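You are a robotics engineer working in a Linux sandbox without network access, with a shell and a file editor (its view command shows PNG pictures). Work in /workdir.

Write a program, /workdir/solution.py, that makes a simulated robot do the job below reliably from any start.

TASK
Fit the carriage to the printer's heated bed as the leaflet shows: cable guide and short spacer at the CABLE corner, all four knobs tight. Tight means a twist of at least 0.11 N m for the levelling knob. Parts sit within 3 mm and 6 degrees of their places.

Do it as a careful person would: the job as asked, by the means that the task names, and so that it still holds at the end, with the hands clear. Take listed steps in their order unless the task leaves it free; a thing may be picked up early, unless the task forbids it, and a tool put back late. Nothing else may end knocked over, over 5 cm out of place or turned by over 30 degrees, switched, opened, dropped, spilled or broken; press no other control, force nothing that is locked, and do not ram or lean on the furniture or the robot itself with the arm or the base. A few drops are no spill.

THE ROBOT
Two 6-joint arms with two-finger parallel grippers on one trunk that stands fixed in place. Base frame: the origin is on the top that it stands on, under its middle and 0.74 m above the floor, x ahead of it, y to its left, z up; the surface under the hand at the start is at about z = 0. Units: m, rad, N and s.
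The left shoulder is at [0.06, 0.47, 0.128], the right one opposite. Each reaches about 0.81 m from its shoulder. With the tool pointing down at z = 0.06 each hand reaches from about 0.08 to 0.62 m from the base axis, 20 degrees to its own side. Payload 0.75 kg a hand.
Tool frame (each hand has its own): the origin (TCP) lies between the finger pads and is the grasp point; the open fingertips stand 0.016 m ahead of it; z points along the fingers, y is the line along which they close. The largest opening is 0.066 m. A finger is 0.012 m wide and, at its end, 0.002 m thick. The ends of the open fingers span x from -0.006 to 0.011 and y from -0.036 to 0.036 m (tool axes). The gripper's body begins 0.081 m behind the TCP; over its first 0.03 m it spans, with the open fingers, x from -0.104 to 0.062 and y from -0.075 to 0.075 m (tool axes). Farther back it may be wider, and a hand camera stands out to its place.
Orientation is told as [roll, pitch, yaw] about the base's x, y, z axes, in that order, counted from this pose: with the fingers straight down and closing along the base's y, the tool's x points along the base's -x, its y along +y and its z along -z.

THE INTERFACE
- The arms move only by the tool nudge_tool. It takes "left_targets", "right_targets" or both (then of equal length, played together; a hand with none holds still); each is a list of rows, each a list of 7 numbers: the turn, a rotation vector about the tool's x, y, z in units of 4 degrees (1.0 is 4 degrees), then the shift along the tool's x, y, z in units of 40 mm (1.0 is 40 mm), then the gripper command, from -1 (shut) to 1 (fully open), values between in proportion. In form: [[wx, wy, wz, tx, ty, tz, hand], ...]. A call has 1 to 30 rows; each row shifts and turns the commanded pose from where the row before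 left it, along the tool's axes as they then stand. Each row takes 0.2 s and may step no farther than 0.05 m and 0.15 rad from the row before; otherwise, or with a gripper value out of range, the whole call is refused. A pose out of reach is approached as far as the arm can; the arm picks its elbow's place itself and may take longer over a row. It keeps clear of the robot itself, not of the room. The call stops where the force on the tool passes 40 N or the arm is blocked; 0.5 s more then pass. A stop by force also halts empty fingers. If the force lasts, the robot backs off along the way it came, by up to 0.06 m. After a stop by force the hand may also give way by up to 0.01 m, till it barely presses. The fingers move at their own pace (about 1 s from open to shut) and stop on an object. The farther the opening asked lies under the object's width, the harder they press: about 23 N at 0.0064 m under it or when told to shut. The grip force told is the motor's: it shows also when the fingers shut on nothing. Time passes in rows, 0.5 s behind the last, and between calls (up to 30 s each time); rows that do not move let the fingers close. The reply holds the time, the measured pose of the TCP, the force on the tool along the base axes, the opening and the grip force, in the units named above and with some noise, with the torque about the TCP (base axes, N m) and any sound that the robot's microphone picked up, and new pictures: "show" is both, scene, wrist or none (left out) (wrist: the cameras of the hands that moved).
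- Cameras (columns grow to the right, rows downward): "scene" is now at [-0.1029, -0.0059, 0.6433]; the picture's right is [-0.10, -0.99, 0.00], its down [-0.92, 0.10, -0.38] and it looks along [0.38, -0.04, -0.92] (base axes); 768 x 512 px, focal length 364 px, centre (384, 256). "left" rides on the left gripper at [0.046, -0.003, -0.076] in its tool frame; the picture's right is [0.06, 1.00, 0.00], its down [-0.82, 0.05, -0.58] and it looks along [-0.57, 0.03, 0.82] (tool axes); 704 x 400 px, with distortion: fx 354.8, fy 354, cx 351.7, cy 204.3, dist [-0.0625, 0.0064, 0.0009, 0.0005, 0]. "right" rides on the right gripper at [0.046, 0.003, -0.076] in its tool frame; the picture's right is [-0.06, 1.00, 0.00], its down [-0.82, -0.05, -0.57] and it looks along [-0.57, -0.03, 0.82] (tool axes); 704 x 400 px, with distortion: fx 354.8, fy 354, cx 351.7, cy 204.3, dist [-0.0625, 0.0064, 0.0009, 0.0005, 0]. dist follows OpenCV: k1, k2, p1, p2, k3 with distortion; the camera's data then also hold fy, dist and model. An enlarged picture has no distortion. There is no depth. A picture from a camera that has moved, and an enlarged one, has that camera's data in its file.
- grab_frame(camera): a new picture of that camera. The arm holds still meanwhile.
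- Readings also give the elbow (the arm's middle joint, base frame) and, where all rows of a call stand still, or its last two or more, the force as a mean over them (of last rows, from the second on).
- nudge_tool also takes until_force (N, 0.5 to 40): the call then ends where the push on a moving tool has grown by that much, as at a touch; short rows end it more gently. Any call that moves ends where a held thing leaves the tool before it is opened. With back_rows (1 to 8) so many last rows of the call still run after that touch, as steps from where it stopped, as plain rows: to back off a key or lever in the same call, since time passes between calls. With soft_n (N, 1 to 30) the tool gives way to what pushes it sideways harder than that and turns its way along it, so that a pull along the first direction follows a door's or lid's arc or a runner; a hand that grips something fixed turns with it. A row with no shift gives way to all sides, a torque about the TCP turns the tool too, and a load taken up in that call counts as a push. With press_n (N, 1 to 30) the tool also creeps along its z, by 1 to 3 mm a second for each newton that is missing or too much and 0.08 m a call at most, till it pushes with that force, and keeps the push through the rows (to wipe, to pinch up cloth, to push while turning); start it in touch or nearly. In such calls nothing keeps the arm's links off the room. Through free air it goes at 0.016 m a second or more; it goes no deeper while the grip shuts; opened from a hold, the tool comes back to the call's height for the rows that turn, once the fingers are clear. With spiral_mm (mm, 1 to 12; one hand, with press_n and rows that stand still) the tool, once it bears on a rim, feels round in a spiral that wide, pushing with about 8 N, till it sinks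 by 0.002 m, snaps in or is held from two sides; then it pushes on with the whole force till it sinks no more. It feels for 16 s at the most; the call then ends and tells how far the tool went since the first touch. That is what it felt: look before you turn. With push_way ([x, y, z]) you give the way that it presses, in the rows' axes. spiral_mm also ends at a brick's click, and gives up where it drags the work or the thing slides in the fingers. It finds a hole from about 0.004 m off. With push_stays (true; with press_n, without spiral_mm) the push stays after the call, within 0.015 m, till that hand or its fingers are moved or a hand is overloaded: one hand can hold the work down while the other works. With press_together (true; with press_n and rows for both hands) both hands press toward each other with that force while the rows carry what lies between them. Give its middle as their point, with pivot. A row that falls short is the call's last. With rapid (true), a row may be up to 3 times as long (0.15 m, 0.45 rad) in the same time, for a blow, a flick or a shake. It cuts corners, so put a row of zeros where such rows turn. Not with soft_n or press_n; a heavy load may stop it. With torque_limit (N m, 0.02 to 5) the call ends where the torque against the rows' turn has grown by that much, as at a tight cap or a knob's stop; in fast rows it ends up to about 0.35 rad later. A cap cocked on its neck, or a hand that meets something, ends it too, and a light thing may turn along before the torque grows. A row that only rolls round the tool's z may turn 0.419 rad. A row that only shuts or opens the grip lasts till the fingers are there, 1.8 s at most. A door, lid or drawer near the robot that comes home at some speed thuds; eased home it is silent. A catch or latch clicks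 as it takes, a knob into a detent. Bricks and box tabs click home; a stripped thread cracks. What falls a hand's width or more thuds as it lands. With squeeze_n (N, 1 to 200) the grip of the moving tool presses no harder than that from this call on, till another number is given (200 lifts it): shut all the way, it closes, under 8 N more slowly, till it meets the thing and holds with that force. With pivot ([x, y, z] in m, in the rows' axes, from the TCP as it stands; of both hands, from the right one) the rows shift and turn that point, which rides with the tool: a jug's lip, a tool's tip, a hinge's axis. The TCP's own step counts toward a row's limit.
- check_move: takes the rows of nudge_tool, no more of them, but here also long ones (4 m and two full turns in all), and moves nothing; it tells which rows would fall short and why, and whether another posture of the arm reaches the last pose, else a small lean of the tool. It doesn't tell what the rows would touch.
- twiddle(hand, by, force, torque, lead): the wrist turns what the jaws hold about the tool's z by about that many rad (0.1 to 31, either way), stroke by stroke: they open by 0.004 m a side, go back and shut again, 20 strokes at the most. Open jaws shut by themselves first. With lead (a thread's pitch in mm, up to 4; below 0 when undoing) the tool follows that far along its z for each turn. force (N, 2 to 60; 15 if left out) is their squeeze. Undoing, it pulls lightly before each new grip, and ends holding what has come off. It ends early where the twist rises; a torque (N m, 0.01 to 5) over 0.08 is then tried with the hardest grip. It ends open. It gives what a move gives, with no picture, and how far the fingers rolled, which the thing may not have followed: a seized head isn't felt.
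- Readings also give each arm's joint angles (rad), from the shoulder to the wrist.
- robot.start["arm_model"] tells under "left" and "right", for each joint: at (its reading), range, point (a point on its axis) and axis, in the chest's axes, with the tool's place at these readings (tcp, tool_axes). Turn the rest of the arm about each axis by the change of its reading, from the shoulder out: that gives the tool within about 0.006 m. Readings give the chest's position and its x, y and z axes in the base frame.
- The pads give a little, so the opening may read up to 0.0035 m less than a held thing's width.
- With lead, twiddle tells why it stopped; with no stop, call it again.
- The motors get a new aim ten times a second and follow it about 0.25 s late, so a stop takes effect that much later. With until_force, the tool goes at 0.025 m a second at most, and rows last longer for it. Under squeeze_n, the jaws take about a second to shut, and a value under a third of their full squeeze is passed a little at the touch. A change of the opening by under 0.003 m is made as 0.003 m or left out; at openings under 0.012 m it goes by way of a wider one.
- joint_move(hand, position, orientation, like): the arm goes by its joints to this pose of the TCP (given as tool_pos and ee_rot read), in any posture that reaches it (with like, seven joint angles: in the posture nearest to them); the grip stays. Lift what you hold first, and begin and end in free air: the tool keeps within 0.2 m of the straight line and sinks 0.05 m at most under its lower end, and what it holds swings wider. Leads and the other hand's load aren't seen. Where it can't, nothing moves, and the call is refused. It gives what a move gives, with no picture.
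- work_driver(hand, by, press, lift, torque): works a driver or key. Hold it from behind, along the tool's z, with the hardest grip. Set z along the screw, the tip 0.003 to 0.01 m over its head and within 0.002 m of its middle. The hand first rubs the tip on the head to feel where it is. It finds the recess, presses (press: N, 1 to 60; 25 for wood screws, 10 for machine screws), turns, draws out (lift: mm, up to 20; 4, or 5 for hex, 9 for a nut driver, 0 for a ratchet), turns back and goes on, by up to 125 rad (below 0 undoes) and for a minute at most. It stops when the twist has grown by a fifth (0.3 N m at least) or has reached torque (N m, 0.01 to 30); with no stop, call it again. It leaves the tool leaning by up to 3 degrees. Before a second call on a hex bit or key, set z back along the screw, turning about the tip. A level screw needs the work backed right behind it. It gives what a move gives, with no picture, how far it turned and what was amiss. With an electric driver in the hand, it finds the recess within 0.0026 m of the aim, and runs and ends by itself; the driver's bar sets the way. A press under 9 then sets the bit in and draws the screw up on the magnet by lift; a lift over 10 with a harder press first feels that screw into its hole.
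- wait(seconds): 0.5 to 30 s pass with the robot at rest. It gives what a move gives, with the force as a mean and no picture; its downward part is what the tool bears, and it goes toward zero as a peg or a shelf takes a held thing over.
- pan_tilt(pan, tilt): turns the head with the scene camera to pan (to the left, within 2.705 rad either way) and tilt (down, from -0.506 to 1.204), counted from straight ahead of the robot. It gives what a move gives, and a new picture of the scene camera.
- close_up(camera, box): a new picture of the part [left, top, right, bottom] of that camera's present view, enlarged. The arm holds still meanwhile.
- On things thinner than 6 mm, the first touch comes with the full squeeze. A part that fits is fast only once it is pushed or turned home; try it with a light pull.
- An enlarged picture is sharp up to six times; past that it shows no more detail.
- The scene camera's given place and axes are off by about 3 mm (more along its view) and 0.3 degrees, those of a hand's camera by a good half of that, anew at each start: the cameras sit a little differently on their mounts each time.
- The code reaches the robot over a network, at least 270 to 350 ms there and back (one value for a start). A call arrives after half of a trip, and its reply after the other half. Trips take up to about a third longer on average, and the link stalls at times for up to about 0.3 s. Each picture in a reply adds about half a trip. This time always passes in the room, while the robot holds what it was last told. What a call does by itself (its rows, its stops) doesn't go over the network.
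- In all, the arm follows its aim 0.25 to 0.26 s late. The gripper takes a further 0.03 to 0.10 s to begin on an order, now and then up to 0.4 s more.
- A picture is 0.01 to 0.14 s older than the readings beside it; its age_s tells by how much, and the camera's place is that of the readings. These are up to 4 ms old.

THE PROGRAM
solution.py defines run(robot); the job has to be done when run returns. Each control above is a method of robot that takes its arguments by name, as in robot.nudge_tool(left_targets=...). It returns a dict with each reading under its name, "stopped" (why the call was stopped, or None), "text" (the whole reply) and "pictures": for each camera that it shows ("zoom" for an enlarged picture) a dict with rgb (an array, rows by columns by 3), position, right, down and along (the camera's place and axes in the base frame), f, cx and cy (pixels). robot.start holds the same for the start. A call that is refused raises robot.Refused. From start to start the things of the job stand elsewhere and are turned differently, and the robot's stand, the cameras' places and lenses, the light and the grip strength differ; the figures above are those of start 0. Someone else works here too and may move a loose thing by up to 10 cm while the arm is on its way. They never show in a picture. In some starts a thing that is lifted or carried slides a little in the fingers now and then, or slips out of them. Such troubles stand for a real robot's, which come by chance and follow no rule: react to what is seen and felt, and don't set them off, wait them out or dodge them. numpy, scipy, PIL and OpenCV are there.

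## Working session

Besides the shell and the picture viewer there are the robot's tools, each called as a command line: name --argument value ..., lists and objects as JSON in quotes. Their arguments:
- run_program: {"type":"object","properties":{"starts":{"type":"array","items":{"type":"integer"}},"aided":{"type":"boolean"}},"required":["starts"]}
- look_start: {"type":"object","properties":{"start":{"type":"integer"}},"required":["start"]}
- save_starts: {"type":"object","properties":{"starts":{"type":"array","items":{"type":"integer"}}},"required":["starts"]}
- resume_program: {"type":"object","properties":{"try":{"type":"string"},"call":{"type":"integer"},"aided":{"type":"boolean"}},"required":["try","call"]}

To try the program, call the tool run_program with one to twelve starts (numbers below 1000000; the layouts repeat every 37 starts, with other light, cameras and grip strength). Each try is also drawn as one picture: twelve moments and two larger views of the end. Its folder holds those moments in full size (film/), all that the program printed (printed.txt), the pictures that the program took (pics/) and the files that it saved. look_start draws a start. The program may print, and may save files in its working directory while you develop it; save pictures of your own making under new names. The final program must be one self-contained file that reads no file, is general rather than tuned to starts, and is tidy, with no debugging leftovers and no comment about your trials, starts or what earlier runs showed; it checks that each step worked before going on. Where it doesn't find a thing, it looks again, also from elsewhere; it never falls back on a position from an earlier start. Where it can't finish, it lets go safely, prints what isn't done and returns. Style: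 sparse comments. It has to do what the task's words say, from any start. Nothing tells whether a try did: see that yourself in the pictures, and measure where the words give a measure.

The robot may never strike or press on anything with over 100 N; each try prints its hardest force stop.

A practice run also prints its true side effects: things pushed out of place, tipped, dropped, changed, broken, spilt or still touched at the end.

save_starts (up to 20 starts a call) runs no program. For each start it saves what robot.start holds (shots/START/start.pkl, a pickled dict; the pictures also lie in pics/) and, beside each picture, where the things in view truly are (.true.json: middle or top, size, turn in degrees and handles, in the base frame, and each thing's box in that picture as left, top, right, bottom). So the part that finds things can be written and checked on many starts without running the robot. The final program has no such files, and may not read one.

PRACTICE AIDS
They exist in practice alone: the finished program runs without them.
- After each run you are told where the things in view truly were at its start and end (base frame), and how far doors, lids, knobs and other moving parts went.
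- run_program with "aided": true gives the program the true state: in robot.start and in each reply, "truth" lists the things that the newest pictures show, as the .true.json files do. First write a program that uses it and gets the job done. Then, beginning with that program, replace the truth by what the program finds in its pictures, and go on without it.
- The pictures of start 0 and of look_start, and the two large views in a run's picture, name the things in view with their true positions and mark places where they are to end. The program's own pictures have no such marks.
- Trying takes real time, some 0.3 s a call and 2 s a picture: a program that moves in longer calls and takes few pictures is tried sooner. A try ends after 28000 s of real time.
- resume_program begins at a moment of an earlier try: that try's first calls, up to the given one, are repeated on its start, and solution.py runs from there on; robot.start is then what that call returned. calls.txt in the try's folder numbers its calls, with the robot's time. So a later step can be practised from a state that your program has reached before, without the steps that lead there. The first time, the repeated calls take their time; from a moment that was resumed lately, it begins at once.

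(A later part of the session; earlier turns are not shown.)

```bash
cd /workdir && cat src/g_job.py
```

```text
# ---------------------------------------------------------------- the job

STEPS = ([(GUIDE, SCREWS[0] + EZ * BED_TOP), (SHORT, SCREWS[0] + EZ * 0.008)]
         + [(LONG, screw + EZ * BED_TOP) for screw in SCREWS[1:]] + [(CARRIAGE, EZ * 0.022)]
         + [(KNOB, SCREWS[k] + EZ * 0.025) for k in (0, 2, 3, 1)])
TILES = [(0.22, 0.28), (0.04, 0.27), (0.25, 0.0), (0.25, -0.27), (0.4, 0.35), (0.2, 0.5), (0.03, -0.1)]
RELAYS = [(0, 0), (0.04, 0), (-0.04, 0), (0, 0.04), (0, -0.04), (0.073, 0), (-0.073, 0), (0.01, 0.078), (0, -0.078)]
EASY_REACH = 0.56


def grips(kind, leans):
    """Ways to hold a part, as its pose in the tool's axes."""
    tip = np.array([0 if kind is KNOB else 0.003, 0, TIP])
    for yaw in (np.pi / 2, -np.pi / 2) if kind.period else np.arange(18) * np.pi / 9:
        for lean in leans:
            R = turn(EY * lean) @ DOWN @ turn(EZ * yaw)
            yield pose(tip - R @ kind.grip, R)


def lean_of(held):
    return angle(held[:3, 2], -EZ)


def seats(kind, place):
    """The poses in which a part may sit at a place."""
    step = kind.period or np.pi / 12
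    return [pose(place, turn(EZ * yaw)) for yaw in np.arange(0, 2 * np.pi - 0.01, step)]


def clamped(kind, held):
    """The pose that a part takes when the fingers close on it."""
    R = held[:3, :3]
    across = R[:, 0] * np.sign(R[1, 0]) if kind.period else unit(EY - R[:, 2] * R[1, 2])
    R = swing(across, EY) @ R
    return pose(at(held, kind.grip) * [1, 0, 1] - R @ kind.grip, R)


class Job:
    def __init__(self, robot):
        self.robot, self.room = robot, Room()
        self.arms = [Arm(robot, side, self.room) for side in ("left", "right")]
        self.scene = self.bed = None
        self.fitted = []  # (kind, pose in the bed's axes)
        self.loose = []  # (kind, pose in the base frame)

    # ---- looking with the head

    def overview(self):
        for arm in self.arms:
            arm.park()
        self.scene = View(self.robot.pan_tilt(pan=0.0, tilt=1.15)["pictures"]["scene"])

    def zoom(self, place, span):
        return View(close_up(self.robot, "scene", self.scene, at(inv(self.scene.pose), place), span)["pictures"]["zoom"])

    def find_bed(self):
        _, rough = seek(table_map(self.scene, cool, BED_TOP), BED.corners, None, np.radians(np.arange(0, 90, 3)), 70)
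        view = self.zoom(rough[:3, 3], 230)
        guesses = [inv(view.pose) @ rough @ pose(axes=turn(EZ * k * np.pi / 2)) for k in range(4)]
        T, agreed = max((fit_bed(view, T, 0.012, (0.006, 0.02), T[:3, 3]) for T in guesses), key=lambda fit: sum(fit[1]))
        note(f"bed {twist_of(view.pose @ T)} {np.array(agreed)}", 1)  #D
        if sum(agreed) < 1.7:
            raise Trouble("the bed is not seen")
        self.bed = pose([*view.ground(view.pixel(at(T, EZ * BED_TOP)), BED_TOP)[:2], 0], turn(EZ * heading(view.pose @ T)))

    def find_carriage(self):
        _, rough = seek(table_map(self.scene, cool, 0.012), CARRIAGE.shape.corners, None, np.radians(np.arange(0, 180, 4)), 60)
        view = self.zoom(rough[:3, 3], 230)
        T, merit = identify(view, CARRIAGE, [above(rough, 0.008) @ pose(axes=turn(EZ * yaw)) for yaw in (0, np.pi / 2)], 0.008)
        note(f"carriage {twist_of(T)} {merit:.2f}", 1)  #D
        return [(CARRIAGE, T)] if merit > 0.6 else []

    def find_parts(self, tile):
        view = self.zoom((*tile, 0), 330)
        for kind in (GUIDE, SHORT, LONG, KNOB):
            for place in blobs(view, kind):
                known = [at(T, k.shape.middle) for k, T in self.loose + self.on_bed(self.bed) if k is kind]
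                if all(norm(place - other)[()] > 0.02 for other in known) and self.room.leaflet_gap(place[None] * [1, 1, 0]) > 0:
                    T, merit = identify(view, kind, lying_at(kind, place, attitudes(kind)))
                    note(f"{kind.name} at {place} {merit:.2f}", 1)  #D
                    if merit > 0.6:
                        self.loose.append((kind, above(T, 0) if T is None else pose(place - at(T, kind.shape.middle)) @ T))

    def find(self, kind):
        """Where a loose part of this kind lies."""
        if not any(k is kind for k, _ in self.loose):
            self.overview()
            self.loose = self.find_carriage() if kind is CARRIAGE else []
            for tile in TILES * (kind is not CARRIAGE):
                self.find_parts(tile)
                if any(k is kind for k, _ in self.loose):
                    break
        self.loose.sort(key=lambda part: -self.arms[0].distance(part[1]))
        for index, (k, T) in enumerate(self.loose):
            if k is kind:
                return self.loose.pop(index)[1]
        raise Trouble(f"no {kind.name} is seen")

    def on_bed(self, bed):
        return [(kind, bed @ T) for kind, T in self.fitted]

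    # ---- looking with the hands

    def take_turn(self, arm):
        for other in self.arms:
            if other is not arm:
                other.park()

    def calibrate(self, arm):
        """Finds the bias of the arm's joints from views of the bed."""
        self.take_turn(arm)
        outward = unit((self.bed[:3, 3] - arm.shoulder) * [1, 1, 0])
        samples, looks = np.random.default_rng(0).normal(size=(300, 6)) * SLACK, []

        def errors(x):
            bed = nudged(self.bed, [*x[6:8], 0, 0, 0, x[8]])
            misses = [twist_of(inv(bed @ tool) @ arm.chain(q + x[:6])[0]) / np.repeat([0.001, 0.004], 3) for q, tool in looks]
            return np.r_[np.ravel(misses), x[:6] / SLACK, x[6:] / [0.004, 0.004, 0.01]]

        for spin, height in [(0, 0.14), (1.4, 0.11), (-1.4, 0.11), (0.6, 0.16), (-0.6, 0.16), (0, 0.1)]:
            facing = turn(EZ * spin) @ outward
            place = self.bed[:3, 3] - 0.055 * facing + EZ * height
            place -= outward * max(0, arm.distance(pose(place)) - 0.52)
            arm.travel(pose(place, turn(EZ * np.arctan2(facing[1], facing[0])) @ DOWN), 0.11)
            view = arm.look()
            guesses = [inv(arm.tool(arm.q + off * (0.3 if looks else 1)) @ arm.mount) @ self.bed for off in samples]
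            guesses.sort(key=lambda T: -rim_contrast(view, T))
            T, agreed = max((fit_bed(view, T, 0.015, (0.01, 0.06), at(inv(arm.mount), -0.03 * EZ)) for T in guesses[:4]),
                            key=lambda fit: sum(fit[1]))
            note_view(view, "cal", bed=T)  #D
            if min(agreed[:2]) > 0.7:
                looks.append((arm.q, inv(arm.mount @ T)))
                x = least_squares(errors, np.r_[arm.bias, 0, 0, 0]).x
                arm.bias, arm.bed = x[:6], nudged(self.bed, [*x[6:8], 0, 0, 0, x[8]])
                note(f"cal {arm.side} {np.array(agreed)} bias {np.degrees(x[:6])} bed {x[6:] * 1e3} res {errors(x)[:-9]}", 1)  #D
            if len(looks) == 3:
                return
        raise Trouble(f"the {arm.side} hand does not see the bed")

    def sight_bed(self, arm, view):
        """Brings the arm's own idea of the bed's pose up to date."""
        for kind, T in self.on_bed(arm.bed) + [(arm.kind, arm.tool() @ arm.held)] * bool(arm.kind) if arm.kind else self.on_bed(arm.bed):
            view.free[view.cover(inv(view.pose) @ T, kind.shape, round(view.f[0] / 50))] = 0
        near = at(inv(arm.bed), arm.tool()[:3, 3]) * [1, 1, 0]
        level = levelled(arm.bed, near)
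        guess = inv(view.pose) @ above(level, -level[2, 3])
        for reach, doubt in [(0.003, 0.002), (0.012, 0.008)]:
            T, agreed = fit_bed(view, guess, reach, (doubt, 0.008), at(guess, near))
            note(f"   sight bed {np.array(agreed)} moved {(at(inv(arm.bed) @ view.pose @ T, near) - near) * 1e3} {np.degrees(turn_of((inv(arm.bed) @ view.pose @ T)[:3, :3]))}", 1)  #D
            note_view(view, "bed", bed=T)  #D
            if agreed[0] > 0.7 or min(agreed[:2]) > 0.5:
                arm.bed = view.pose @ T
                return
        raise Trouble("the bed is not where it was")

    def sight_held(self, arm):
        """Brings the pose of the part in the fingers up to date."""
        kind = arm.kind
        view = arm.look(at(arm.held, kind.face.middle), min(140 + 9000 * kind.shape.radius, 704))
        guess = inv(arm.mount) @ arm.held
        T, agreed = fit_part(view, kind, guess, 0.0015, (0.002, 0.015), tinted=False)
        if agreed < 0.6:
            others = [fit_part(view, kind, inv(arm.mount) @ pose((x, 0, z)) @ arm.held, 0.004, (0.005, 0.15), tinted)
                      for x in (-0.003, 0.003) for z in (0, 0.004) for tinted in (True, False)]
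            T, agreed = max(others + [(T, agreed + 0.1)], key=lambda fit: fit[1])
        note(f"   sight held {agreed:.2f} moved {(arm.mount @ T - arm.held)[:3, 3] * 1e3} {np.degrees(turn_of((arm.mount @ T @ inv(arm.held))[:3, :3]))} width {arm.width}", 1)  #D
        note_view(view, "held", part=(kind, T))  #D
        arm.held = arm.mount @ T

    def spot(self, arm, kind, T, doubt):
        """The pose of a loose part that lies within doubt of T, as the hand sees it."""
        middle = at(T, kind.shape.middle)
        span = min(200 + 6000 * (kind.shape.radius + doubt), 704)
        view = arm.look(at(inv(arm.tool()), middle), span)
        guess = inv(view.pose) @ T
        fits = [fit_part(view, kind, guess, 0.003, (0.004, 0.1), tinted=False)] * (doubt < 0.005)
        if not fits or fits[0][1] < 0.6:
            places = [middle] + [place for place in blobs(view, kind) if norm(place - middle) < 0.03] * (kind is not CARRIAGE)
            found, merit = identify(view, kind, [G for place in places for G in lying_at(kind, place, [T[:3, :3]] + attitudes(kind)[:5] * (kind is KNOB))],
                                    0.012 if kind is CARRIAGE else 0.006)
            if merit < 0.62:
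                note_view(view, f"lost{merit:.2f}")  #D
                raise Trouble(f"the {kind.name} is not where it was seen")
            fits = [(inv(view.pose) @ found, merit)]
        T = view.pose @ fits[0][0]
        note(f"   spot {kind.name} {fits[0][1]:.2f} {T[:3, 3] * 1e3} tilt {np.degrees(tilt(T)):.1f} moved {(at(T, kind.shape.middle) - middle) * 1e3}", 1)  #D
        if tilt(T) < (0.2 if kind in (SHORT, LONG) else 0.05) and kind is not GUIDE:
            level = inv(view.pose) @ levelled(T, kind.face.middle)
            T = view.pose @ fit_part(view, kind, level, 0.001, (0.004, 0.3 if kind.period else 0.003), tinted=False)[0]
            T = levelled(T, kind.face.middle)
            note(f"        level {T[:3, 3] * 1e3}", 1)  #D
        note_view(view, "spot", part=(kind, inv(view.pose) @ T))  #D
        return T

    # ---- choosing how to hold things

    def strain(self, arm, tool, opening, others):
        """What speaks against a pose of the hand; infinite where it won't do."""
        q = arm.solve(tool)
        gap = -1 if q is None else min(arm.gap(q), at(tool, HAND)[:, 2].min() - 0.015)
        if gap < 0.006:
            return np.inf
        points = at(tool, fingers(opening))
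        things = [(kind.shape, T) for kind, T in others + self.on_bed(arm.bed)] + [(FITTINGS, arm.bed)]
        room = min(shape.distance(at(inv(T), points)).min() for shape, T in things)
        return (max(0, 0.03 - gap) * 100 + max(0, 0.008 - room) * 300 + max(0, 0.011 - points[:, 2].min()) * 100
                + max(0, abs(q[5]) - 2.5) * 3 + abs(q[5]) * 0.05 + max(0, 0.85 - q[2]) * 8)

    def best_seat(self, arm, kind, held, place):
        def cost(seat):
            tool = arm.bed @ seat @ inv(held)
            diagonal = abs(unit(place * [1, 1, 0]) @ (seat @ inv(held))[:3, 0])
            return self.strain(arm, tool, kind.width + 0.008, []) + 1 - diagonal

        return min(((cost(seat), seat) for seat in seats(kind, place)), key=lambda option: option[0])

    def best_grip(self, arm, kind, T, place=None):
        """The best way to take a part, if place is given one in which it can also be fitted there."""
        def cost(held):
            strain = self.strain(arm, T @ inv(held), kind.width + 0.018, self.loose) + 6 * lean_of(held)
            return strain + self.best_seat(arm, kind, held, place)[0] if kind.period and place is not None else strain

        leans = (0,) if kind is KNOB and place is not None else (0, 0.3, -0.3, 0.55, -0.55)
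        return min(((cost(held), held) for held in grips(kind, leans)), key=lambda option: option[0])

    # ---- moving things

    def pick(self, arm, kind, T, held, doubt):
        self.take_turn(arm)
        arm.grip(FULL_OPENING)
        near = at(held, kind.shape.hull)
        clear = near[abs(near[:, 0]) < 0.023, 2].min() - TIP - 0.006
        arm.travel(T @ inv(held) @ pose((0.012, 0, clear - 0.03)))
        T = self.spot(arm, kind, T, doubt)
        arm.travel(T @ inv(held) @ pose((0, 0, clear - 0.012)), 0.06)
        arm.grip(kind.width + 0.018)
        for _ in range(4):
            arm.settle(T @ inv(held) @ pose((0, 0, clear)), EZ * TIP, 0.0012)
            T = self.spot(arm, kind, T, 0.003)
            miss = at(inv(arm.tool()) @ T, kind.grip) - at(held, kind.grip)
            note(f"   pick miss {miss * 1e3}", 1)  #D
            if abs(miss[0]) < 0.0014 and abs(miss[1]) < 0.0025:
                break
        short = arm.slide(arm.tool()[:3, 2] * miss[2], 0.004)
        if short > 0.0055:
            raise Trouble(f"the fingers don't get round the {kind.name}")
        arm.grip(0)
        arm.kind, arm.held = kind, clamped(kind, inv(arm.tool()) @ T)
        note(f"   gripped {arm.width} short {short * 1e3:.1f} held {at(arm.held, kind.grip) * 1e3} tilt {np.degrees(tilt(arm.held @ pose(axes=DOWN))):.1f}", 1)  #D
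        arm.check_load()
        arm.shift(EZ * 0.03)
        arm.check_load()
        self.sight_held(arm)

    def line_up(self, arm, hover, tolerance):
        """Brings the held part to a pose in the bed's axes."""
        twist = 0.02 / (1 + 30 * arm.kind.shape.radius) if arm.kind.period else 0.1
        for attempt in range(5):
            self.sight_bed(arm, arm.look())
            self.sight_held(arm)
            miss = twist_of(inv(hover) @ inv(arm.bed) @ arm.tool() @ arm.held)
            note(f"   line up {attempt} miss {miss[:3] * 1e3} {np.degrees(miss[3:])}", 1)  #D
            if attempt and norm(miss[:2]) < tolerance * 1.3 and abs(miss[5]) < twist * 1.3 or attempt == 4:
                return miss
            arm.settle(arm.bed @ hover @ inv(arm.held), arm.held[:3, 3], tolerance, twist)

    def let_go(self, arm, play=0.007):
        arm.grip(arm.kind.width + play)
        arm.kind = arm.held = None
        arm.shift(EZ * (0.062 - arm.tool()[2, 3] + 0.012), 0.004)
        arm.grip(FULL_OPENING)

    def relay(self, arm, taker, place):
        """Sets the held part down on the bed where the taker can get it; returns its pose in the bed's axes."""
        kind, options = arm.kind, []
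        things = [(FITTINGS, np.eye(4))] + [(k.shape, T) for k, T in self.fitted]
        for x, y in RELAYS:
            rest = np.array([x, y, BED_TOP - kind.shape.hull[:, 2].min()])
            cost, seat = self.best_seat(arm, kind, arm.held, rest)
            if cost < np.inf and all(shape.distance(at(inv(T) @ seat, kind.shape.hull)).min() > 0.003 for shape, T in things):
                options.append((cost + self.best_grip(taker, kind, taker.bed @ seat, place)[0], seat))
        cost, seat = min(options, key=lambda option: option[0], default=(np.inf, None))
        note(f"  relay {cost:.2f} {seat[:3, 3]}", 1)  #D
        if cost == np.inf:
            raise Trouble(f"there is no room to hand over the {kind.name}")
        arm.travel(above(arm.bed @ seat, 0.03) @ inv(arm.held))
        arm.check_load()
        self.sight_held(arm)
        arm.settle(above(arm.bed @ seat, 0.008) @ inv(arm.held), arm.held[:3, 3], 0.002)
        arm.slide(-EZ * (at(arm.tool() @ arm.held, kind.shape.hull)[:, 2].min() - BED_TOP + 0.002), 0.002)
        seat = inv(arm.bed) @ arm.tool() @ arm.held
        self.let_go(arm, 0.016)
        return seat

    def insert(self, arm, place):
        """Lowers the held part onto its screw, or the carriage onto all four; returns its seat."""
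        kind = arm.kind
        cost, seat = self.best_seat(arm, kind, arm.held, place)
        hover = above(seat, SCREW_TIP + 0.005 - place[2])
        arm.travel(above(arm.bed @ hover, 0.012) @ inv(arm.held))
        for _ in range(6):
            arm.check_load()
            miss = self.line_up(arm, hover, 0.0007)
            short = arm.slide(-arm.bed[:3, 2] * (miss[2] + 0.013))
            note(f"  entry short {short * 1e3:.1f} at {twist_of(inv(seat) @ inv(arm.bed) @ arm.tool() @ arm.held) * 1e3}", 1)  #D
            if short < 0.004 or kind is KNOB:
                break
            arm.shift(EZ * 0.015)
        else:
            raise Trouble(f"the {kind.name} does not go on")
        if kind is KNOB:
            return self.screw_down(arm, seat)
        short = arm.slide(-arm.bed[:3, 2] * ((inv(arm.bed) @ arm.tool() @ arm.held)[2, 3] - place[2]), 0.008)
        note(f"  seated {kind.name} short {short * 1e3:.1f} in tool {(at(inv(arm.tool()) @ arm.bed, place) - arm.held[:3, 3]) * 1e3}", 1)  #D
        self.let_go(arm)
        return seat

    def screw_down(self, arm, seat):
        return knob_trial(self, arm, seat)  #D

    def check(self, arm, kind, seat):
        view = arm.look()
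        whole = view.free.copy()
        self.fitted.append((kind, seat))
        self.sight_bed(arm, view)
        view = arm.look(at(inv(arm.tool()) @ arm.bed @ seat, kind.shape.middle), min(200 + 6000 * kind.shape.radius, 704))
        T, agreed = fit_part(view, kind, inv(view.pose) @ arm.bed @ seat, 0.003, (0.004, 0.03), tinted=False)
        off = twist_of(inv(arm.bed) @ view.pose @ T @ inv(seat))
        note(f"placed {kind.name} {agreed:.2f} off {((inv(arm.bed) @ view.pose @ T)[:3, 3] - seat[:3, 3]) * 1e3} {np.degrees(off[3:])} eye {at(inv(arm.bed), view.pose[:3, 3]) - seat[:3, 3]}")  #D
        note_view(view, "placed", part=(kind, T))  #D

    def fit(self, kind, place):
        T, doubt = self.find(kind), 0.02
        goal = pose(at(self.bed, place))
        for _ in range(3):
            cost, held, arm = min(((*self.best_grip(arm, kind, T, place), arm) for arm in self.arms),
                                  key=lambda plan: plan[0] + max(0, plan[2].distance(goal) - EASY_REACH) * 1000)
            taker = min(self.arms, key=lambda arm: arm.distance(goal))
            direct = cost < 5 and (arm is taker or arm.distance(goal) < EASY_REACH)
            if not direct:
                cost, held, arm = min(((*self.best_grip(arm, kind, T), arm) for arm in self.arms), key=lambda plan: plan[0])
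            note(f" {kind.name} by {arm.side} cost {cost:.2f} direct {direct}", 1)  #D
            if cost == np.inf:
                raise Trouble(f"the {kind.name} is out of reach")
            self.pick(arm, kind, T, held, doubt)
            if direct:
                return self.check(arm, kind, self.insert(arm, place))
            T, doubt = taker.bed @ self.relay(arm, taker, place), 0.01
        raise Trouble(f"the {kind.name} can't be brought to its place")

    def prepare(self):
        for arm in self.arms:
            arm.sync()
        self.overview()
        self.room.leaflet = seek_leaflet(self.scene)
        self.find_bed()
        for arm in self.arms:
            arm.mount, agreed = fit_mount(View(self.robot.grab_frame(camera=arm.side)["pictures"][arm.side]), arm.mount)
            note(f"mount {agreed:.2f} {arm.mount[:3, 3]}", 1)  #D
        self.find_parts(TILES[0])
        for arm in self.arms[::-1]:
            self.calibrate(arm)
```

```bash
cd /workdir && cat src/z_dev.py dev/trial.py dev/build.py dev/lib.py dev/mont.py
```

```text
import os, pickle, time, io, traceback, hashlib
np.set_printoptions(precision=2, suppress=True, linewidth=250)
START = int(os.path.basename(os.getcwd()).split("start")[1].split("_")[0]) if "start" in os.path.basename(os.getcwd()) else -1
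DEV = dict(t=0, calls=0, last=None, shots=0)


def note(text, level=0):
    if level == 0:
        print(f"[{DEV['t']:.0f}] {text}")
    with open("log.txt", "a") as f:
        f.write(f"[{DEV['calls']} {DEV['t']:.0f}] {text}\n")


def note_reply(arm):
    r = arm.reply
    if hasattr(arm, "aim"):
        with open("moves.txt", "a") as f:
            f.write(f"{DEV['calls']} {r['time_s']} {arm.side} p {arm.tool()[:3, 3] * 1e3} q {arm.q} lead {(arm.aim - arm.q) * 1e3} F {r[arm.side + '_contact_force']} M {r[arm.side + '_moment']} w {arm.width} {r['stopped'] or ''}\n")


def note_view(view, tag, bed=None, part=None):
    im = (255 * (view.rgb / 255) ** .75).astype(np.uint8)
    im[view.free == 0] = im[view.free == 0] * 0.85 + np.array([0, 30, 0])

    def dots(P, T, c):
        X = at(T, P)
        for u in view.pixel(X[(X[:, 2] > 0.02) & (norm(X[:, :2]) < 1.45 * X[:, 2])]):
            cv2.circle(im, tuple(np.round(np.clip(u, -1e4, 1e4) * 8).astype(int)), 9, c, -1, cv2.LINE_AA, 3)
    if bed is not None:
        dots(RIM[0], bed, (255, 255, 0)); dots(RING[0], bed, (255, 0, 255))
        dots(np.array([s + EZ * z for s in SCREWS for z in np.arange(4, 39, 4.25) * MM]), bed, (255, 0, 0))
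    if part is not None:
        p, t, o, ol = part[0].face.seen_from(inv(part[1])[:3, 3])
        dots(p[ol], part[1], (255, 255, 0)); dots(p[~ol], part[1], (255, 0, 255))
    os.makedirs("ov", exist_ok=True)
    cv2.imwrite(f"ov/{DEV['calls']:04d}_{tag}.jpg", im[..., ::-1], [cv2.IMWRITE_JPEG_QUALITY, 88])
    with open("fits.pkl", "ab") as f:
        pickle.dump((DEV['calls'], tag, view.pose, np.packbits(view.free), bed, part and (part[0].name, part[1])), f)


class Spy:
    def __init__(self, robot):
        self.real, self.start, self.Refused = robot, robot.start, robot.Refused

    def __getattr__(self, name):
        def call(**kw):
            r = getattr(self.real, name)(**kw)
            DEV['calls'] += 1
            if 'time_s' in r:
                DEV['t'] = r['time_s']
            DEV['last'] = r
            return r
        return call


def key_of(r):
    return hashlib.md5(repr((START, round(r['time_s']), np.round(r['left_joint angles'], 1).tolist(), np.round(r['right_joint angles'], 1).tolist())).encode()).hexdigest()[:10]


def save_state(job, tag):
    job.robot.wait(seconds=0.5)
    names = {id(v): k for k, v in globals().items() if isinstance(v, (Kind, Shape, type)) and getattr(v, '__module__', None) == __name__}

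    class P(pickle.Pickler):
        def persistent_id(self, o):
            return 'robot' if o is job.robot else names.get(id(o))
    for v in [job.scene] + [a.lens for a in job.arms]:
        v.layers = {}
    os.makedirs('/workdir/ckpt', exist_ok=True)
    with open(f"/workdir/ckpt/{START}_{DEV['t']:.1f}.pkl", 'wb') as f:
        P(f).dump((job, DEV['calls']))
    note(f"ckpt {tag} call {DEV['calls']}", 1)


def load_state(robot):
    import glob
    t = robot.start['time_s']
    f = min(glob.glob(f"/workdir/ckpt/{START}_*.pkl"), key=lambda f: abs(float(f.split('_')[-1][:-4]) - t))

    class U(pickle.Unpickler):
        def persistent_load(self, k):
            return robot if k == 'robot' else globals()[k]
    job, DEV['calls'] = U(open(f, 'rb')).load()
    DEV['t'] = t
    note(f"resumed {f} at {t}")
    return job


exec(open('/workdir/dev/trial.py').read())
def knob_trial(job, arm, seat):
    save_state(job, 'knob on tip')
    job.seat = seat
    knob_exp(job, arm)

def knob_exp(job, arm):
    cw = -np.sign(arm.axes[5, 2]); e6 = np.eye(6)[5]
    def show(tag):
        r = arm.reply
        note(f"{tag} knob {(inv(arm.bed) @ arm.tool() @ arm.held)[:3, 3] * 1e3} q6 {arm.q[5]:.2f} F {r[arm.side + '_contact_force']} M {r[arm.side + '_moment']} w {arm.width} {r['text'].split('time_s')[0]!r} {[l for l in r['text'].splitlines() if 'sound' in l or 'hear' in l]}", 1)
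    show('start')
    while cw * arm.aim[5] < 2.2:
        arm.play([arm.aim + e6 * cw * 0.6]); show('turn')
    note_view(arm.look(at(arm.held, [0, 0, 0.014]), 400), 'turned')
    for k in range(3):
        arm.grip(0.046); show('open')
        arm.play([np.r_[arm.aim[:5], -cw * 2.8]]); show('back')
        note_view(arm.look(at(arm.held, [0, 0, 0.014]), 400), 'open')
        arm.grip(0); show('shut')
        arm.play([np.r_[arm.aim[:5], cw * 2.8]]); show('stroke')
    arm.grip(0.046)
    arm.play([np.r_[arm.aim[:5], 0]])
    for k in range(2):
        arm.read(job.robot.twiddle(hand=arm.side, by=31, lead=0.7, torque=0.18)); show('twiddle'); note(arm.reply['text'], 1)
        note_view(arm.look(at(arm.held, [0, 0, 0.014]), 400), 'twiddled')
    raise SystemError('stop')

def run(robot):
    robot = Spy(robot)
    t0 = time.time()
    try:
        if robot.start['time_s'] > 0:
            job = load_state(robot)
        else:
            job = Job(robot)
            job.prepare()
            save_state(job, 'prepared')
        for arm in job.arms:
            if arm.kind is KNOB:
                knob_exp(job, arm)
        steps = {1: STEPS[6:]}.get(START, STEPS)
        for kind, place in steps[len(job.fitted):]:
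            job.fit(kind, place)
            save_state(job, kind.name)
    except Exception:
        note(traceback.format_exc(), 1); note(' | '.join(traceback.format_exc().splitlines()[-4:])[-200:])
    note(f"real {time.time() - t0:.0f}")
import glob,sys,re
final='final' in sys.argv
fs=sorted(glob.glob('/workdir/src/[a-y]_*.py'))+([] if final else ['/workdir/src/z_dev.py'])
s='\n'.join(open(f).read() for f in fs)
if final:
    s=''.join(l for l in s.splitlines(True) if not l.rstrip().endswith('#D'))
else:
    s=s.replace("exec(open('/workdir/dev/trial.py').read())",open('/workdir/dev/trial.py').read())
s=re.sub(r'\n{4,}','\n\n\n',s)
compile(s,'solution.py','exec')
open('/workdir/solution.py','w').write(s); print(len(s.splitlines()),'lines')
import os
os.environ['OPENBLAS_NUM_THREADS']='1'
import sys,pickle,glob,json,time
exec(''.join(open(f).read() for f in sorted(glob.glob('/workdir/src/[a-y]_*.py'))))
from PIL import Image
np.set_printoptions(precision=3,suppress=True,linewidth=200)
def toolof(r,s): return pose(r[s+'_tool_pos'],Rotation.from_euler('xyz',r[s+'_ee_rot']).as_matrix()@DOWN)
def loadpic(f):
    p=json.load(open(f[:-4]+'.json')); p['rgb']=np.array(Image.open(f).convert('RGB')); return p
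def dots(im,uv,c,r=9):
    for u in uv: cv2.circle(im,tuple(np.round(np.clip(u,-1e4,1e4)*8).astype(int)),r,c,-1,cv2.LINE_AA,3)
def overlay(view,T,shape,size=420):
    p,t,o,ol=shape.seen_from(inv(T)[:3,3]); uv=view.pixel(at(T,p))
    c=(uv.min(0)+uv.max(0))/2; h=np.ptp(uv,axis=0).max()*1.2; k=size/h
    M=np.array([[k,0,size/2-c[0]*k],[0,k,size/2-c[1]*k]])
    im=cv2.warpAffine((255*(view.rgb/255)**.75).astype(np.uint8),M,(size,size),flags=cv2.INTER_CUBIC)
    uv=uv@M[:,:2].T+M[:,2]; dots(im,uv[ol],(255,255,0)); dots(im,uv[~ol],(255,0,255))
    return im
def sheet(tiles,cols,f='/tmp/m1.png'):
    h=max(t.shape[0] for t in tiles); w=max(t.shape[1] for t in tiles)
    W=np.zeros((h*((len(tiles)+cols-1)//cols),w*cols,3),np.uint8)
    for k,t in enumerate(tiles): W[k//cols*h:k//cols*h+t.shape[0],k%cols*w:k%cols*w+t.shape[1]]=t
    Image.fromarray(W).save(f)

def note(*a,**k): pass
def note_reply(*a,**k): pass
def note_view(*a,**k): pass

def loadrun(d):
    """call number -> picture file; list of fits"""
    d='/workdir/runs/'+d
    calls=[l.split() for l in open(d+'/calls.txt')]
    nums=[int(c[0]) for c in calls if c[-1] in('close_up','grab_frame','pan_tilt')]
    fs=sorted((f for f in glob.glob(d+'/pics/*.png') if not os.path.basename(f).startswith('000_')),key=lambda f:int(os.path.basename(f).split('_')[0]))
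    pics=dict(zip(nums[::-1],fs[::-1])); fits=[]
    with open(d+'/fits.pkl','rb') as f:
        while True:
            try: fits.append(pickle.load(f))
            except EOFError: break
    return pics,fits
def viewof(pics,fit):
    v=View(loadpic(pics[fit[0]])); v.pose=fit[2]; v.free=np.unpackbits(fit[3])[:v.free.size].reshape(v.free.shape).copy(); return v
KINDS={k.name:k for k in(GUIDE,SHORT,LONG,CARRIAGE,KNOB)}
import sys
from PIL import Image, ImageDraw
def mont(files,out,cols=2,scale=1.0):
    ims=[Image.open(f).convert('RGB') for f in files]
    w=int(max(i.width for i in ims)*scale); h=int(max(i.height for i in ims)*scale)
    W=Image.new('RGB',(w*cols,h*((len(ims)+cols-1)//cols)))
    for k,(i,f) in enumerate(zip(ims,files)):
        i=i.resize((int(i.width*scale),int(i.height*scale)),Image.LANCZOS)
        ImageDraw.Draw(i).text((3,3),f.split('/')[-1][:-4],fill=(255,255,0))
        W.paste(i,((k%cols)*w,(k//cols)*h))
    W.save(out)
if __name__=='__main__':
    mont(sys.argv[4:],sys.argv[1],int(sys.argv[2]),float(sys.argv[3]))
```

```bash
cd /workdir && cat runs/011_start1/log.txt | cut -c1-600 | tail -90; ls runs/011_start1/ov; ls runs; cat runs/011_start1/calls.txt | tail -40 | cut -c1-200
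```

```text
[55 115]    line up 3 miss [-0.51  0.55 -0.31] [-0.37 -0.13 -0.1 ]
[56 118]    slide [  0.01   0.03 -12.69] extra 0.0 went [ -1.06  -1.21 -11.48] F [ 1.6 -1.5  3.4]
[57 119]    slide [  0.01   0.03 -12.69] extra 1.2 went [ -1.06  -1.21 -11.88] F [ 2.7 -3.3  7.5]
[57 119]   entry short 0.8 at [ 0.88 -0.2   5.81 -2.67 -0.68 -1.73]
[58 120] ckpt knob on tip call 58
[58 120] start knob [-74.2   74.58  30.81] q6 -1.59 F [2.7, -3.3, 7.5] M [0.21, 0.18, -0.01] w 0.0389 '' []
[59 122] turn knob [-74.25  74.54  30.83] q6 -2.17 F [3.4, -3.2, 9.1] M [0.47, 0.21, 0.02] w 0.0389 '' []
[60 123] turn knob [-74.48  74.47  30.53] q6 -2.77 F [2.1, -3.0, 8.4] M [0.45, 0.17, 0.06] w 0.0389 '' []
[62 126] open knob [-74.47  74.46  30.43] q6 -2.78 F [4.0, -3.7, 0.6] M [0.11, 0.2, -0.01] w 0.0459 '' []
[63 129] back knob [-75.66  73.77  29.02] q6 2.78 F [-1.5, 0.6, 3.6] M [0.25, 0.18, -0.01] w 0.0459 '' []
[65 132] shut knob [-75.74  74.    28.62] q6 2.79 F [0.1, -0.7, 6.7] M [0.1, 0.13, 0.03] w 0.0386 '' []
[66 135] stroke knob [-75.09  73.48  28.12] q6 -2.79 F [3.9, -3.8, 7.1] M [0.49, 0.17, 0.0] w 0.0381 '' []
[67 137] open knob [-75.12  73.41  28.02] q6 -2.80 F [3.2, -4.3, 1.0] M [0.14, 0.23, 0.03] w 0.0459 '' []
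[68 141] back knob [-75.86  73.45  27.01] q6 2.78 F [-6.8, 8.1, 0.8] M [-0.16, -0.11, 0.04] w 0.0459 '' []
[70 142] shut knob [-75.83  73.64  26.91] q6 2.80 F [-6.8, 6.5, 1.6] M [-0.25, -0.22, 0.02] w 0.0383 '' []
[71 146] stroke knob [-75.63  73.32  26.41] q6 -2.79 F [1.0, -1.8, 5.5] M [0.47, 0.1, 0.01] w 0.0378 '' []
[72 148] open knob [-75.63  73.31  26.31] q6 -2.80 F [3.8, -4.3, 1.5] M [0.12, 0.25, 0.02] w 0.0459 '' []
[73 152] back knob [-75.8   73.31  26.11] q6 2.78 F [-0.2, 0.3, 2.9] M [0.14, 0.08, -0.06] w 0.0459 '' []
[75 154] shut knob [-75.98  73.4   25.91] q6 2.79 F [-2.8, 2.9, 0.6] M [-0.23, -0.14, -0.04] w 0.0389 '' []
[76 158] stroke knob [-75.54  73.05  25.41] q6 -2.79 F [3.2, -3.8, 4.2] M [0.41, 0.18, 0.03] w 0.0389 '' []
[79 235] twiddle knob [-77.11  71.74   1.07] q6 -3.06 F [1.2, -1.0, 1.3] M [0.11, 0.09, -0.03] w 0.0659 '' []
[79 235] time_s: 235.1
left_tool_pos: [0.3744, 0.1145, 0.0223]
left_ee_rot: [-0.023, -0.065, 2.359]
left_contact_force: [1.2, -1.0, 1.3]
left_mean force: [1.35, -0.21, 1.29]
left_moment: [0.11, 0.09, -0.03]
left_width: 0.0659
left_grip_force: 0.1
left_joint angles: [0.853, 0.581, 0.0, 1.417, -0.019, 1.21, -3.063]
left_elbow: [0.2009, 0.3078, 0.346]
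right_tool_pos: [0.265, -0.4679, 0.2079]
right_ee_rot: [0.089, -0.049, 0.028]
right_contact_force: [-0.6, 0.3, 0.2]
right_mean force: [0.01, -0.09, 0.06]
right_moment: [-0.05, 0.02, 0.0]
right_width: 0.0659
right_grip_force: 0.1
right_joint angles: [-0.08, -0.541, 0.0, 2.143, 0.094, 1.501, -0.115]
right_elbow: [-0.043, -0.4619, 0.4162]
chest position: [-0.0001, -0.0, 0.128]
chest axes: [[1.0, 0.0, 0.0], [0.0, 1.0, 0.0], [0.0, 0.0, 1.0]]
head pan, tilt: [0.0, 1.148]
fingers rolled: 2.985
strokes: 5
[81 271] twiddle knob [-75.24  68.54   1.45] q6 -3.07 F [-6.9, 8.8, -2.0] M [-0.33, -0.22, -0.04] w 0.0656 '' []
[81 271] time_s: 271.1
left_tool_pos: [0.3715, 0.1121, 0.0227]
left_ee_rot: [-0.028, -0.079, 2.346]
left_contact_force: [-6.9, 8.8, -2.0]
left_moment: [-0.33, -0.22, -0.04]
left_width: 0.0656
left_grip_force: 0.1
left_joint angles: [0.864, 0.59, 0.0, 1.4, -0.024, 1.23, -3.067]
left_elbow: [0.201, 0.305, 0.3441]
right_tool_pos: [0.265, -0.4679, 0.2079]
right_ee_rot: [0.089, -0.049, 0.028]
right_contact_force: [0.5, -0.4, 0.5]
right_moment: [0.01, 0.0, 0.0]
right_width: 0.0659
right_grip_force: 0.0
right_joint angles: [-0.08, -0.541, 0.0, 2.143, 0.094, 1.501, -0.115]
right_elbow: [-0.043, -0.4619, 0.4162]
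chest position: [-0.0001, -0.0, 0.128]
chest axes: [[1.0, 0.0, 0.0], [0.0, 1.0, 0.0], [0.0, 0.0, 1.0]]
head pan, tilt: [0.0, 1.148]
stopped: the force on the tool changed by as much as was asked; the commanded pose is now the measured one
fingers rolled: 0.0
strokes: 0
[82 271] Traceback (most recent call last):
  File "solution.py", line 1333, in run
    job.fit(kind, place)
    ~~~~~~~^^^^^^^^^^^^^
  File "solution.py", line 1185, in fit
    return self.check(arm, kind, self.insert(arm, place))
                                 ~~~~~~~~~~~^^^^^^^^^^^^
  File "solution.py", line 1150, in insert
    return self.screw_down(arm, seat)
           ~~~~~~~~~~~~~~~^^^^^^^^^^^
  File "solution.py", line 1157, in screw_down
    return knob_trial(self, arm, seat)  #D
  File "solution.py", line 1294, in knob_trial
    knob_exp(job, arm)
    ~~~~~~~~^^^^^^^^^^
  File "solution.py", line 1316, in knob_exp
    raise SystemError('stop')
SystemError: stop

[82 271]     ~~~~~~~~^^^^^^^^^^ |   File "solution.py", line 1316, in knob_exp |     raise SystemError('stop') | SystemError: stop
[82 271] real 430
0011_cal.jpg
0013_cal.jpg
0016_cal.jpg
0019_cal.jpg
0021_cal.jpg
0024_cal.jpg
0027_spot.jpg
0032_spot.jpg
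0036_held.jpg
0038_bed.jpg
0039_held.jpg
0045_bed.jpg
0046_held.jpg
0049_bed.jpg
0050_held.jpg
0054_bed.jpg
0055_held.jpg
0061_turned.jpg
0064_open.jpg
0069_open.jpg
0074_open.jpg
0080_twiddled.jpg
0082_twiddled.jpg
002_start0
003_start0
004_start0
004_start12
005_start0
005_start12
005_start17
005_start19
005_start3
005_start8
006_start0
006_start1
006_start11
006_start2
006_start7
006_start8
007_start0
007_start1
007_start2
008_start0
009_start1
010_start1
011_start1
43 95.4 s nudge_tool
44 98.2 s nudge_tool
45 98.6 s grab_frame
46 99.1 s close_up
47 102.1 s nudge_tool
48 105.0 s nudge_tool
49 105.3 s grab_frame
50 105.8 s close_up
51 108.9 s nudge_tool
52 111.7 s nudge_tool
53 114.6 s nudge_tool
54 114.9 s grab_frame
55 115.5 s close_up
56 117.7 s nudge_tool
57 118.9 s nudge_tool
58 120.2 s wait
59 121.5 s nudge_tool
60 122.7 s nudge_tool
61 123.0 s close_up
62 125.6 s nudge_tool
63 129.3 s nudge_tool
64 129.6 s close_up
65 131.5 s nudge_tool
66 135.2 s nudge_tool
67 137.1 s nudge_tool
68 140.8 s nudge_tool
69 141.1 s close_up
70 142.5 s nudge_tool
71 146.3 s nudge_tool
72 148.4 s nudge_tool
73 152.0 s nudge_tool
74 152.3 s close_up
75 154.3 s nudge_tool
76 157.9 s nudge_tool
77 159.5 s nudge_tool
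78 161.8 s nudge_tool
79 235.1 s twiddle
80 235.4 s close_up
81 271.1 s twiddle
82 271.4 s close_up
```

```bash
cd /workdir && cat runs/011_start1/moves.txt | tail -45 | cut -c1-260; ls runs/011_start1 runs/011_start1/film
```

```text
15 29.6 right p [238.23  18.71 107.16] q [1.19 0.61 1.05 0.09 1.47 1.43] lead [  0.7  -30.04  -3.75   1.8    1.16   5.03] F [5.4, 12.5, 2.2] M [-0.13, 0.1, 0.01] w 0.0659 
17 36.0 right p [ 267.88 -480.23  205.54] q [-0.08 -0.52  2.13  0.09  1.51 -0.11] lead [  0.57 -21.93   3.28  -0.73  -6.29  -2.94] F [9.6, 0.1, 5.7] M [-0.04, 0.29, -0.01] w 0.0659 
18 40.5 left p [280.   78.6 138.6] q [ 1.06  0.33  1.41  0.    1.4  -0.  ] lead [  5.78  -6.94 -11.09  -1.25  -2.97   6.08] F [-6.1, 12.7, -2.4] M [0.37, 0.12, -0.03] w 0.0659 
20 45.3 left p [253.3   13.43 108.27] q [1.16 0.53 1.2  0.   1.44 1.51] lead [  3.14  -6.21 -12.09   0.01   0.77   8.82] F [-6.1, 15.8, -2.6] M [0.07, 0.03, -0.02] w 0.0659 
22 52.9 left p [341.05  60.74 106.68] q [ 0.96  0.53  1.2  -0.    1.44 -1.29] lead [ -18.58  -33.38    0.23    0.37   -4.4  -209.59] F [-3.3, 2.1, -3.7] M [-0.35, -0.16, 0.03] w 0.0659 
23 54.3 left p [347.23  64.8  106.88] q [ 0.94  0.53  1.2  -0.    1.44 -1.5 ] lead [ -3.45 -33.84   1.68  -0.25  -4.97  -3.27] F [1.4, -4.8, -1.1] M [-0.18, -0.07, 0.03] w 0.0659 
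26 61.5 left p [331.04 292.76  76.04] q [ 0.59  0.02  2.08 -0.04  1.06 -0.07] lead [-1.28 -0.65  3.33 -0.78 -2.97  3.06] F [1.5, -0.9, 5.5] M [0.2, 0.29, 0.02] w 0.0659 
28 63.8 left p [339.28 283.9   57.56] q [ 0.58  0.09  2.06 -0.    1.01 -0.22] lead [-1.24 -0.56  1.06  1.6  -2.66 -2.92] F [-0.6, -0.1, 4.9] M [0.0, 0.04, 0.01] w 0.0659 
29 64.8 left p [338.78 284.    57.06] q [ 0.58  0.09  2.06 -0.    1.01 -0.22] lead [-1.93 -0.71 -0.75  1.84 -1.68 -3.75] F [0.1, -0.6, 4.1] M [-0.05, -0.02, 0.03] w 0.0581 
30 67.7 left p [339.54 283.51  44.9 ] q [ 0.58  0.11  2.08 -0.01  0.97 -0.22] lead [-1.69 -0.85 -1.12  9.62  3.6  -2.76] F [2.5, -0.7, 5.3] M [0.31, 0.33, -0.09] w 0.0581 
31 70.5 left p [338.15 283.63  46.18] q [ 0.58  0.11  2.08 -0.    0.98 -0.22] lead [-2.39  0.94  1.21  6.04 -4.99 -3.94] F [1.0, -1.0, 5.4] M [0.24, 0.28, -0.07] w 0.0581 
33 73.3 left p [337.62 283.87  28.53] q [ 0.58  0.14  2.1  -0.    0.92 -0.22] lead [-2.36  3.01 -2.51  5.63 -1.4  -3.79] F [1.7, -0.4, 6.0] M [0.29, 0.28, -0.07] w 0.0581 
34 75.2 left p [337.02 283.49  28.23] q [ 0.58  0.14  2.11  0.    0.92 -0.22] lead [-2.    2.64 -3.29  0.69 -1.12 -1.41] F [-0.2, 0.2, 7.2] M [0.0, -0.02, 0.0] w 0.0389 
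35 77.3 left p [337.69 282.62  61.56] q [ 0.58  0.08  2.06  0.01  1.03 -0.22] lead [ -0.17 -33.8  -12.35  -1.86   3.89   0.98] F [0.4, 0.9, -8.7] M [-0.15, -0.37, -0.04] w 0.0389 
37 82.9 left p [375.83 110.09  74.08] q [ 0.84  0.5   1.37 -0.01  1.31 -1.58] lead [-1.3  -1.99 -0.13  4.34 -7.03 -7.74] F [2.1, -1.9, 4.7] M [0.27, 0.24, 0.06] w 0.0389 
40 86.9 left p [374.71 109.94  57.79] q [ 0.84  0.52  1.39 -0.    1.27 -1.59] lead [-0.18 -7.61 -5.59  4.72  1.59 -2.01] F [-5.2, 7.1, 0.3] M [-0.21, -0.3, -0.08] w 0.0389 
41 89.7 left p [376.41 108.21  65.02] q [ 0.84  0.51  1.38 -0.    1.28 -1.6 ] lead [ 1.07 -6.02  2.18  2.47 -4.34  7.66] F [1.2, -2.2, 5.2] M [0.34, 0.2, -0.06] w 0.0389 
42 92.6 left p [373.9  109.23  64.22] q [ 0.85  0.5   1.39 -0.    1.27 -1.58] lead [-1.53 -0.28 -7.42  3.05 -1.92 -1.84] F [-1.3, 1.3, 4.1] M [0.19, 0.03, -0.03] w 0.0389 
43 95.4 left p [376.3  108.31  63.72] q [ 0.84  0.51  1.38 -0.    1.27 -1.59] lead [ 0.12 -5.15  0.84  2.8  -4.61  0.7 ] F [-0.8, 0.8, 3.7] M [0.2, 0.07, -0.06] w 0.0389 
44 98.2 left p [376.22 109.21  64.33] q [ 0.84  0.51  1.39 -0.    1.27 -1.59] lead [ 1.91 -0.8  -3.45  1.45 -1.56  3.63] F [2.3, -1.4, 4.5] M [0.35, 0.19, -0.02] w 0.0389 
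47 102.1 left p [375.5  107.71  63.72] q [ 0.85  0.51  1.38 -0.    1.28 -1.58] lead [-0.56 -4.53  2.52  0.39 -6.4  -1.99] F [2.5, -2.0, 5.1] M [0.37, 0.22, 0.01] w 0.0389 
48 105.0 left p [375.61 109.02  63.02] q [ 0.84  0.51  1.39 -0.    1.27 -1.59] lead [ 0.77 -3.12 -1.45 -0.36 -4.17  1.08] F [2.0, -1.2, 5.6] M [0.26, 0.08, -0.07] w 0.0389 
51 108.9 left p [376.52 109.51  62.92] q [ 0.84  0.51  1.39 -0.01  1.27 -1.59] lead [ 2.63 -4.5   0.34 -0.16 -5.58  2.07] F [2.0, -2.9, 4.6] M [0.35, 0.2, -0.04] w 0.0389 
52 111.7 left p [375.7  109.71  62.11] q [ 0.85  0.51  1.39 -0.01  1.27 -1.58] lead [ 0.98 -4.95 -2.13  3.63 -5.25 -0.28] F [0.7, 0.5, 4.7] M [0.35, 0.22, -0.06] w 0.0389 
53 114.6 left p [375.8  108.41  62.62] q [ 0.85  0.51  1.39 -0.01  1.27 -1.59] lead [ 1.21 -7.04  1.58 -0.05 -6.45  3.15] F [-1.7, 2.0, 3.1] M [0.18, 0.07, 0.02] w 0.0389 
56 117.7 left p [375.68 108.14  51.33] q [ 0.85  0.53  1.4  -0.    1.24 -1.59] lead [ 0.99 -5.15  3.35 -1.07 -9.12  3.13] F [1.6, -1.5, 3.4] M [0.09, 0.11, 0.0] w 0.0389 
57 118.9 left p [375.68 108.14  50.93] q [ 0.85  0.53  1.4  -0.    1.24 -1.59] lead [  0.99  -4.11   4.47  -1.06 -11.28   3.11] F [2.7, -3.3, 7.5] M [0.21, 0.18, -0.01] w 0.0389 
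59 121.5 left p [375.77 107.84  50.94] q [ 0.85  0.53  1.41 -0.01  1.24 -2.17] lead [ -0.55  -3.14   2.85   1.93  -7.35 -13.28] F [3.4, -3.2, 9.1] M [0.47, 0.21, 0.02] w 0.0389 
60 122.7 left p [375.67 107.64  50.64] q [ 0.85  0.53  1.41 -0.01  1.24 -2.77] lead [ -1.06  -3.8    2.91   1.69  -6.59 -13.48] F [2.1, -3.0, 8.4] M [0.45, 0.17, 0.06] w 0.0389 
62 125.6 left p [375.67 107.64  50.54] q [ 0.85  0.53  1.41 -0.01  1.24 -2.78] lead [-0.75 -3.66  2.33  0.88 -5.74 -6.9 ] F [4.0, -3.7, 0.6] M [0.11, 0.2, -0.01] w 0.0459 
63 129.3 left p [374.68 108.35  49.13] q [ 0.85  0.53  1.41 -0.    1.24  2.78] lead [ 0.11 -4.98 -0.49 -3.36 -6.96 15.8 ] F [-1.5, 0.6, 3.6] M [0.25, 0.18, -0.01] w 0.0459 
65 131.5 left p [374.88 108.45  48.73] q [ 0.85  0.53  1.41 -0.    1.23  2.79] lead [-0.09 -5.23 -1.46 -1.7  -5.07  5.06] F [0.1, -0.7, 6.7] M [0.1, 0.13, 0.03] w 0.0386 
66 135.2 left p [374.78 108.16  48.23] q [ 0.85  0.53  1.41 -0.    1.23 -2.79] lead [ 0.57 -6.96 -0.29 -4.28 -5.28 -7.91] F [3.9, -3.8, 7.1] M [0.49, 0.17, 0.0] w 0.0381 
67 137.1 left p [374.67 108.15  48.13] q [ 0.85  0.53  1.41 -0.    1.23 -2.8 ] lead [-0.59 -6.68 -1.12 -1.73 -4.45 -2.93] F [3.2, -4.3, 1.0] M [0.14, 0.23, 0.03] w 0.0459 
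68 140.8 left p [374.37 108.46  47.11] q [ 0.85  0.53  1.41 -0.    1.24  2.78] lead [-0.81 -9.06 -0.68 -1.87 -6.43 15.34] F [-6.8, 8.1, 0.8] M [-0.16, -0.11, 0.04] w 0.0459 
70 142.5 left p [374.58 108.46  47.01] q [ 0.85  0.53  1.41 -0.    1.24  2.8 ] lead [-0.34 -9.64 -0.03 -2.26 -6.53  4.95] F [-6.8, 6.5, 1.6] M [-0.25, -0.22, 0.02] w 0.0383 
71 146.3 left p [374.57 108.55  46.51] q [ 0.85  0.53  1.41 -0.01  1.24 -2.79] lead [ -1.17 -10.89   0.29   0.72  -6.79  -6.26] F [1.0, -1.8, 5.5] M [0.47, 0.1, 0.01] w 0.0378 
72 148.4 left p [374.57 108.56  46.41] q [ 0.85  0.53  1.41 -0.01  1.24 -2.8 ] lead [ -0.87 -10.77  -0.27  -0.03  -5.98   0.28] F [3.8, -4.3, 1.5] M [0.12, 0.25, 0.02] w 0.0459 
73 152.0 left p [374.27 108.36  46.21] q [ 0.85  0.53  1.41 -0.    1.24  2.78] lead [ -1.02 -11.69   0.58  -2.09  -7.29  16.18] F [-0.2, 0.3, 2.9] M [0.14, 0.08, -0.06] w 0.0459 
75 154.3 left p [374.38 108.56  46.01] q [ 0.85  0.53  1.41 -0.    1.24  2.79] lead [ -0.02 -11.92   0.26  -3.52  -7.11   5.66] F [-2.8, 2.9, 0.6] M [-0.23, -0.14, -0.04] w 0.0389 
76 157.9 left p [374.37 108.46  45.51] q [ 0.85  0.54  1.41 -0.    1.24 -2.79] lead [ -0.48 -12.77  -0.06  -2.16  -5.77  -9.6 ] F [3.2, -3.8, 4.2] M [0.41, 0.18, 0.03] w 0.0389 
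77 159.5 left p [374.37 108.56  45.41] q [ 0.85  0.54  1.41 -0.    1.23 -2.8 ] lead [ -0.49 -12.63  -0.66  -1.8   -5.28  -0.73] F [3.8, -3.9, 2.0] M [0.15, 0.24, 0.03] w 0.0459 
78 161.8 left p [374.67 108.55  45.41] q [ 0.85  0.54  1.41 -0.01  1.23 -0.01] lead [ -0.74 -12.38  -1.07   0.16  -5.28  10.95] F [-2.2, 2.0, 1.4] M [-0.06, -0.07, 0.02] w 0.0459 
79 235.1 left p [373.   109.19  21.13] q [ 0.85  0.58  1.41 -0.02  1.21 -3.06] lead [  -8.    -59.68   -6.69   14.     19.65 3064.02] F [1.2, -1.0, 1.3] M [0.11, 0.09, -0.03] w 0.0659 
81 271.1 left p [370.06 106.79  21.47] q [ 0.86  0.59  1.4  -0.02  1.23 -3.07] lead [ -17.72  -68.1     9.     18.35   -1.9  3066.31] F [-6.9, 8.8, -2.0] M [-0.33, -0.22, -0.04] w 0.0656 the force on the tool changed by as much as was asked; the commanded pose
runs/011_start1:
calls.txt
film
film.png
fits.pkl
log.txt
moves.txt
ov
pics
printed.txt
solution.py

runs/011_start1/film:
00_0s.png
01_7s.png
02_28s.png
03_53s.png
04_68s.png
05_83s.png
06_95s.png
07_109s.png
08_121s.png
09_146s.png
10_235s.png
11_272s.png
```

```bash
cd /workdir && python3 dev/mont.py /tmp/m1.png 2 0.9 runs/011_start1/ov/0061_turned.jpg runs/011_start1/ov/0074_open.jpg runs/011_start1/ov/0080_twiddled.jpg runs/011_start1/ov/0082_twiddled.jpg && python3 -c "
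from PIL import Image; print(Image.open('/tmp/m1.png').size)"
```

```text
(1266, 714)
```

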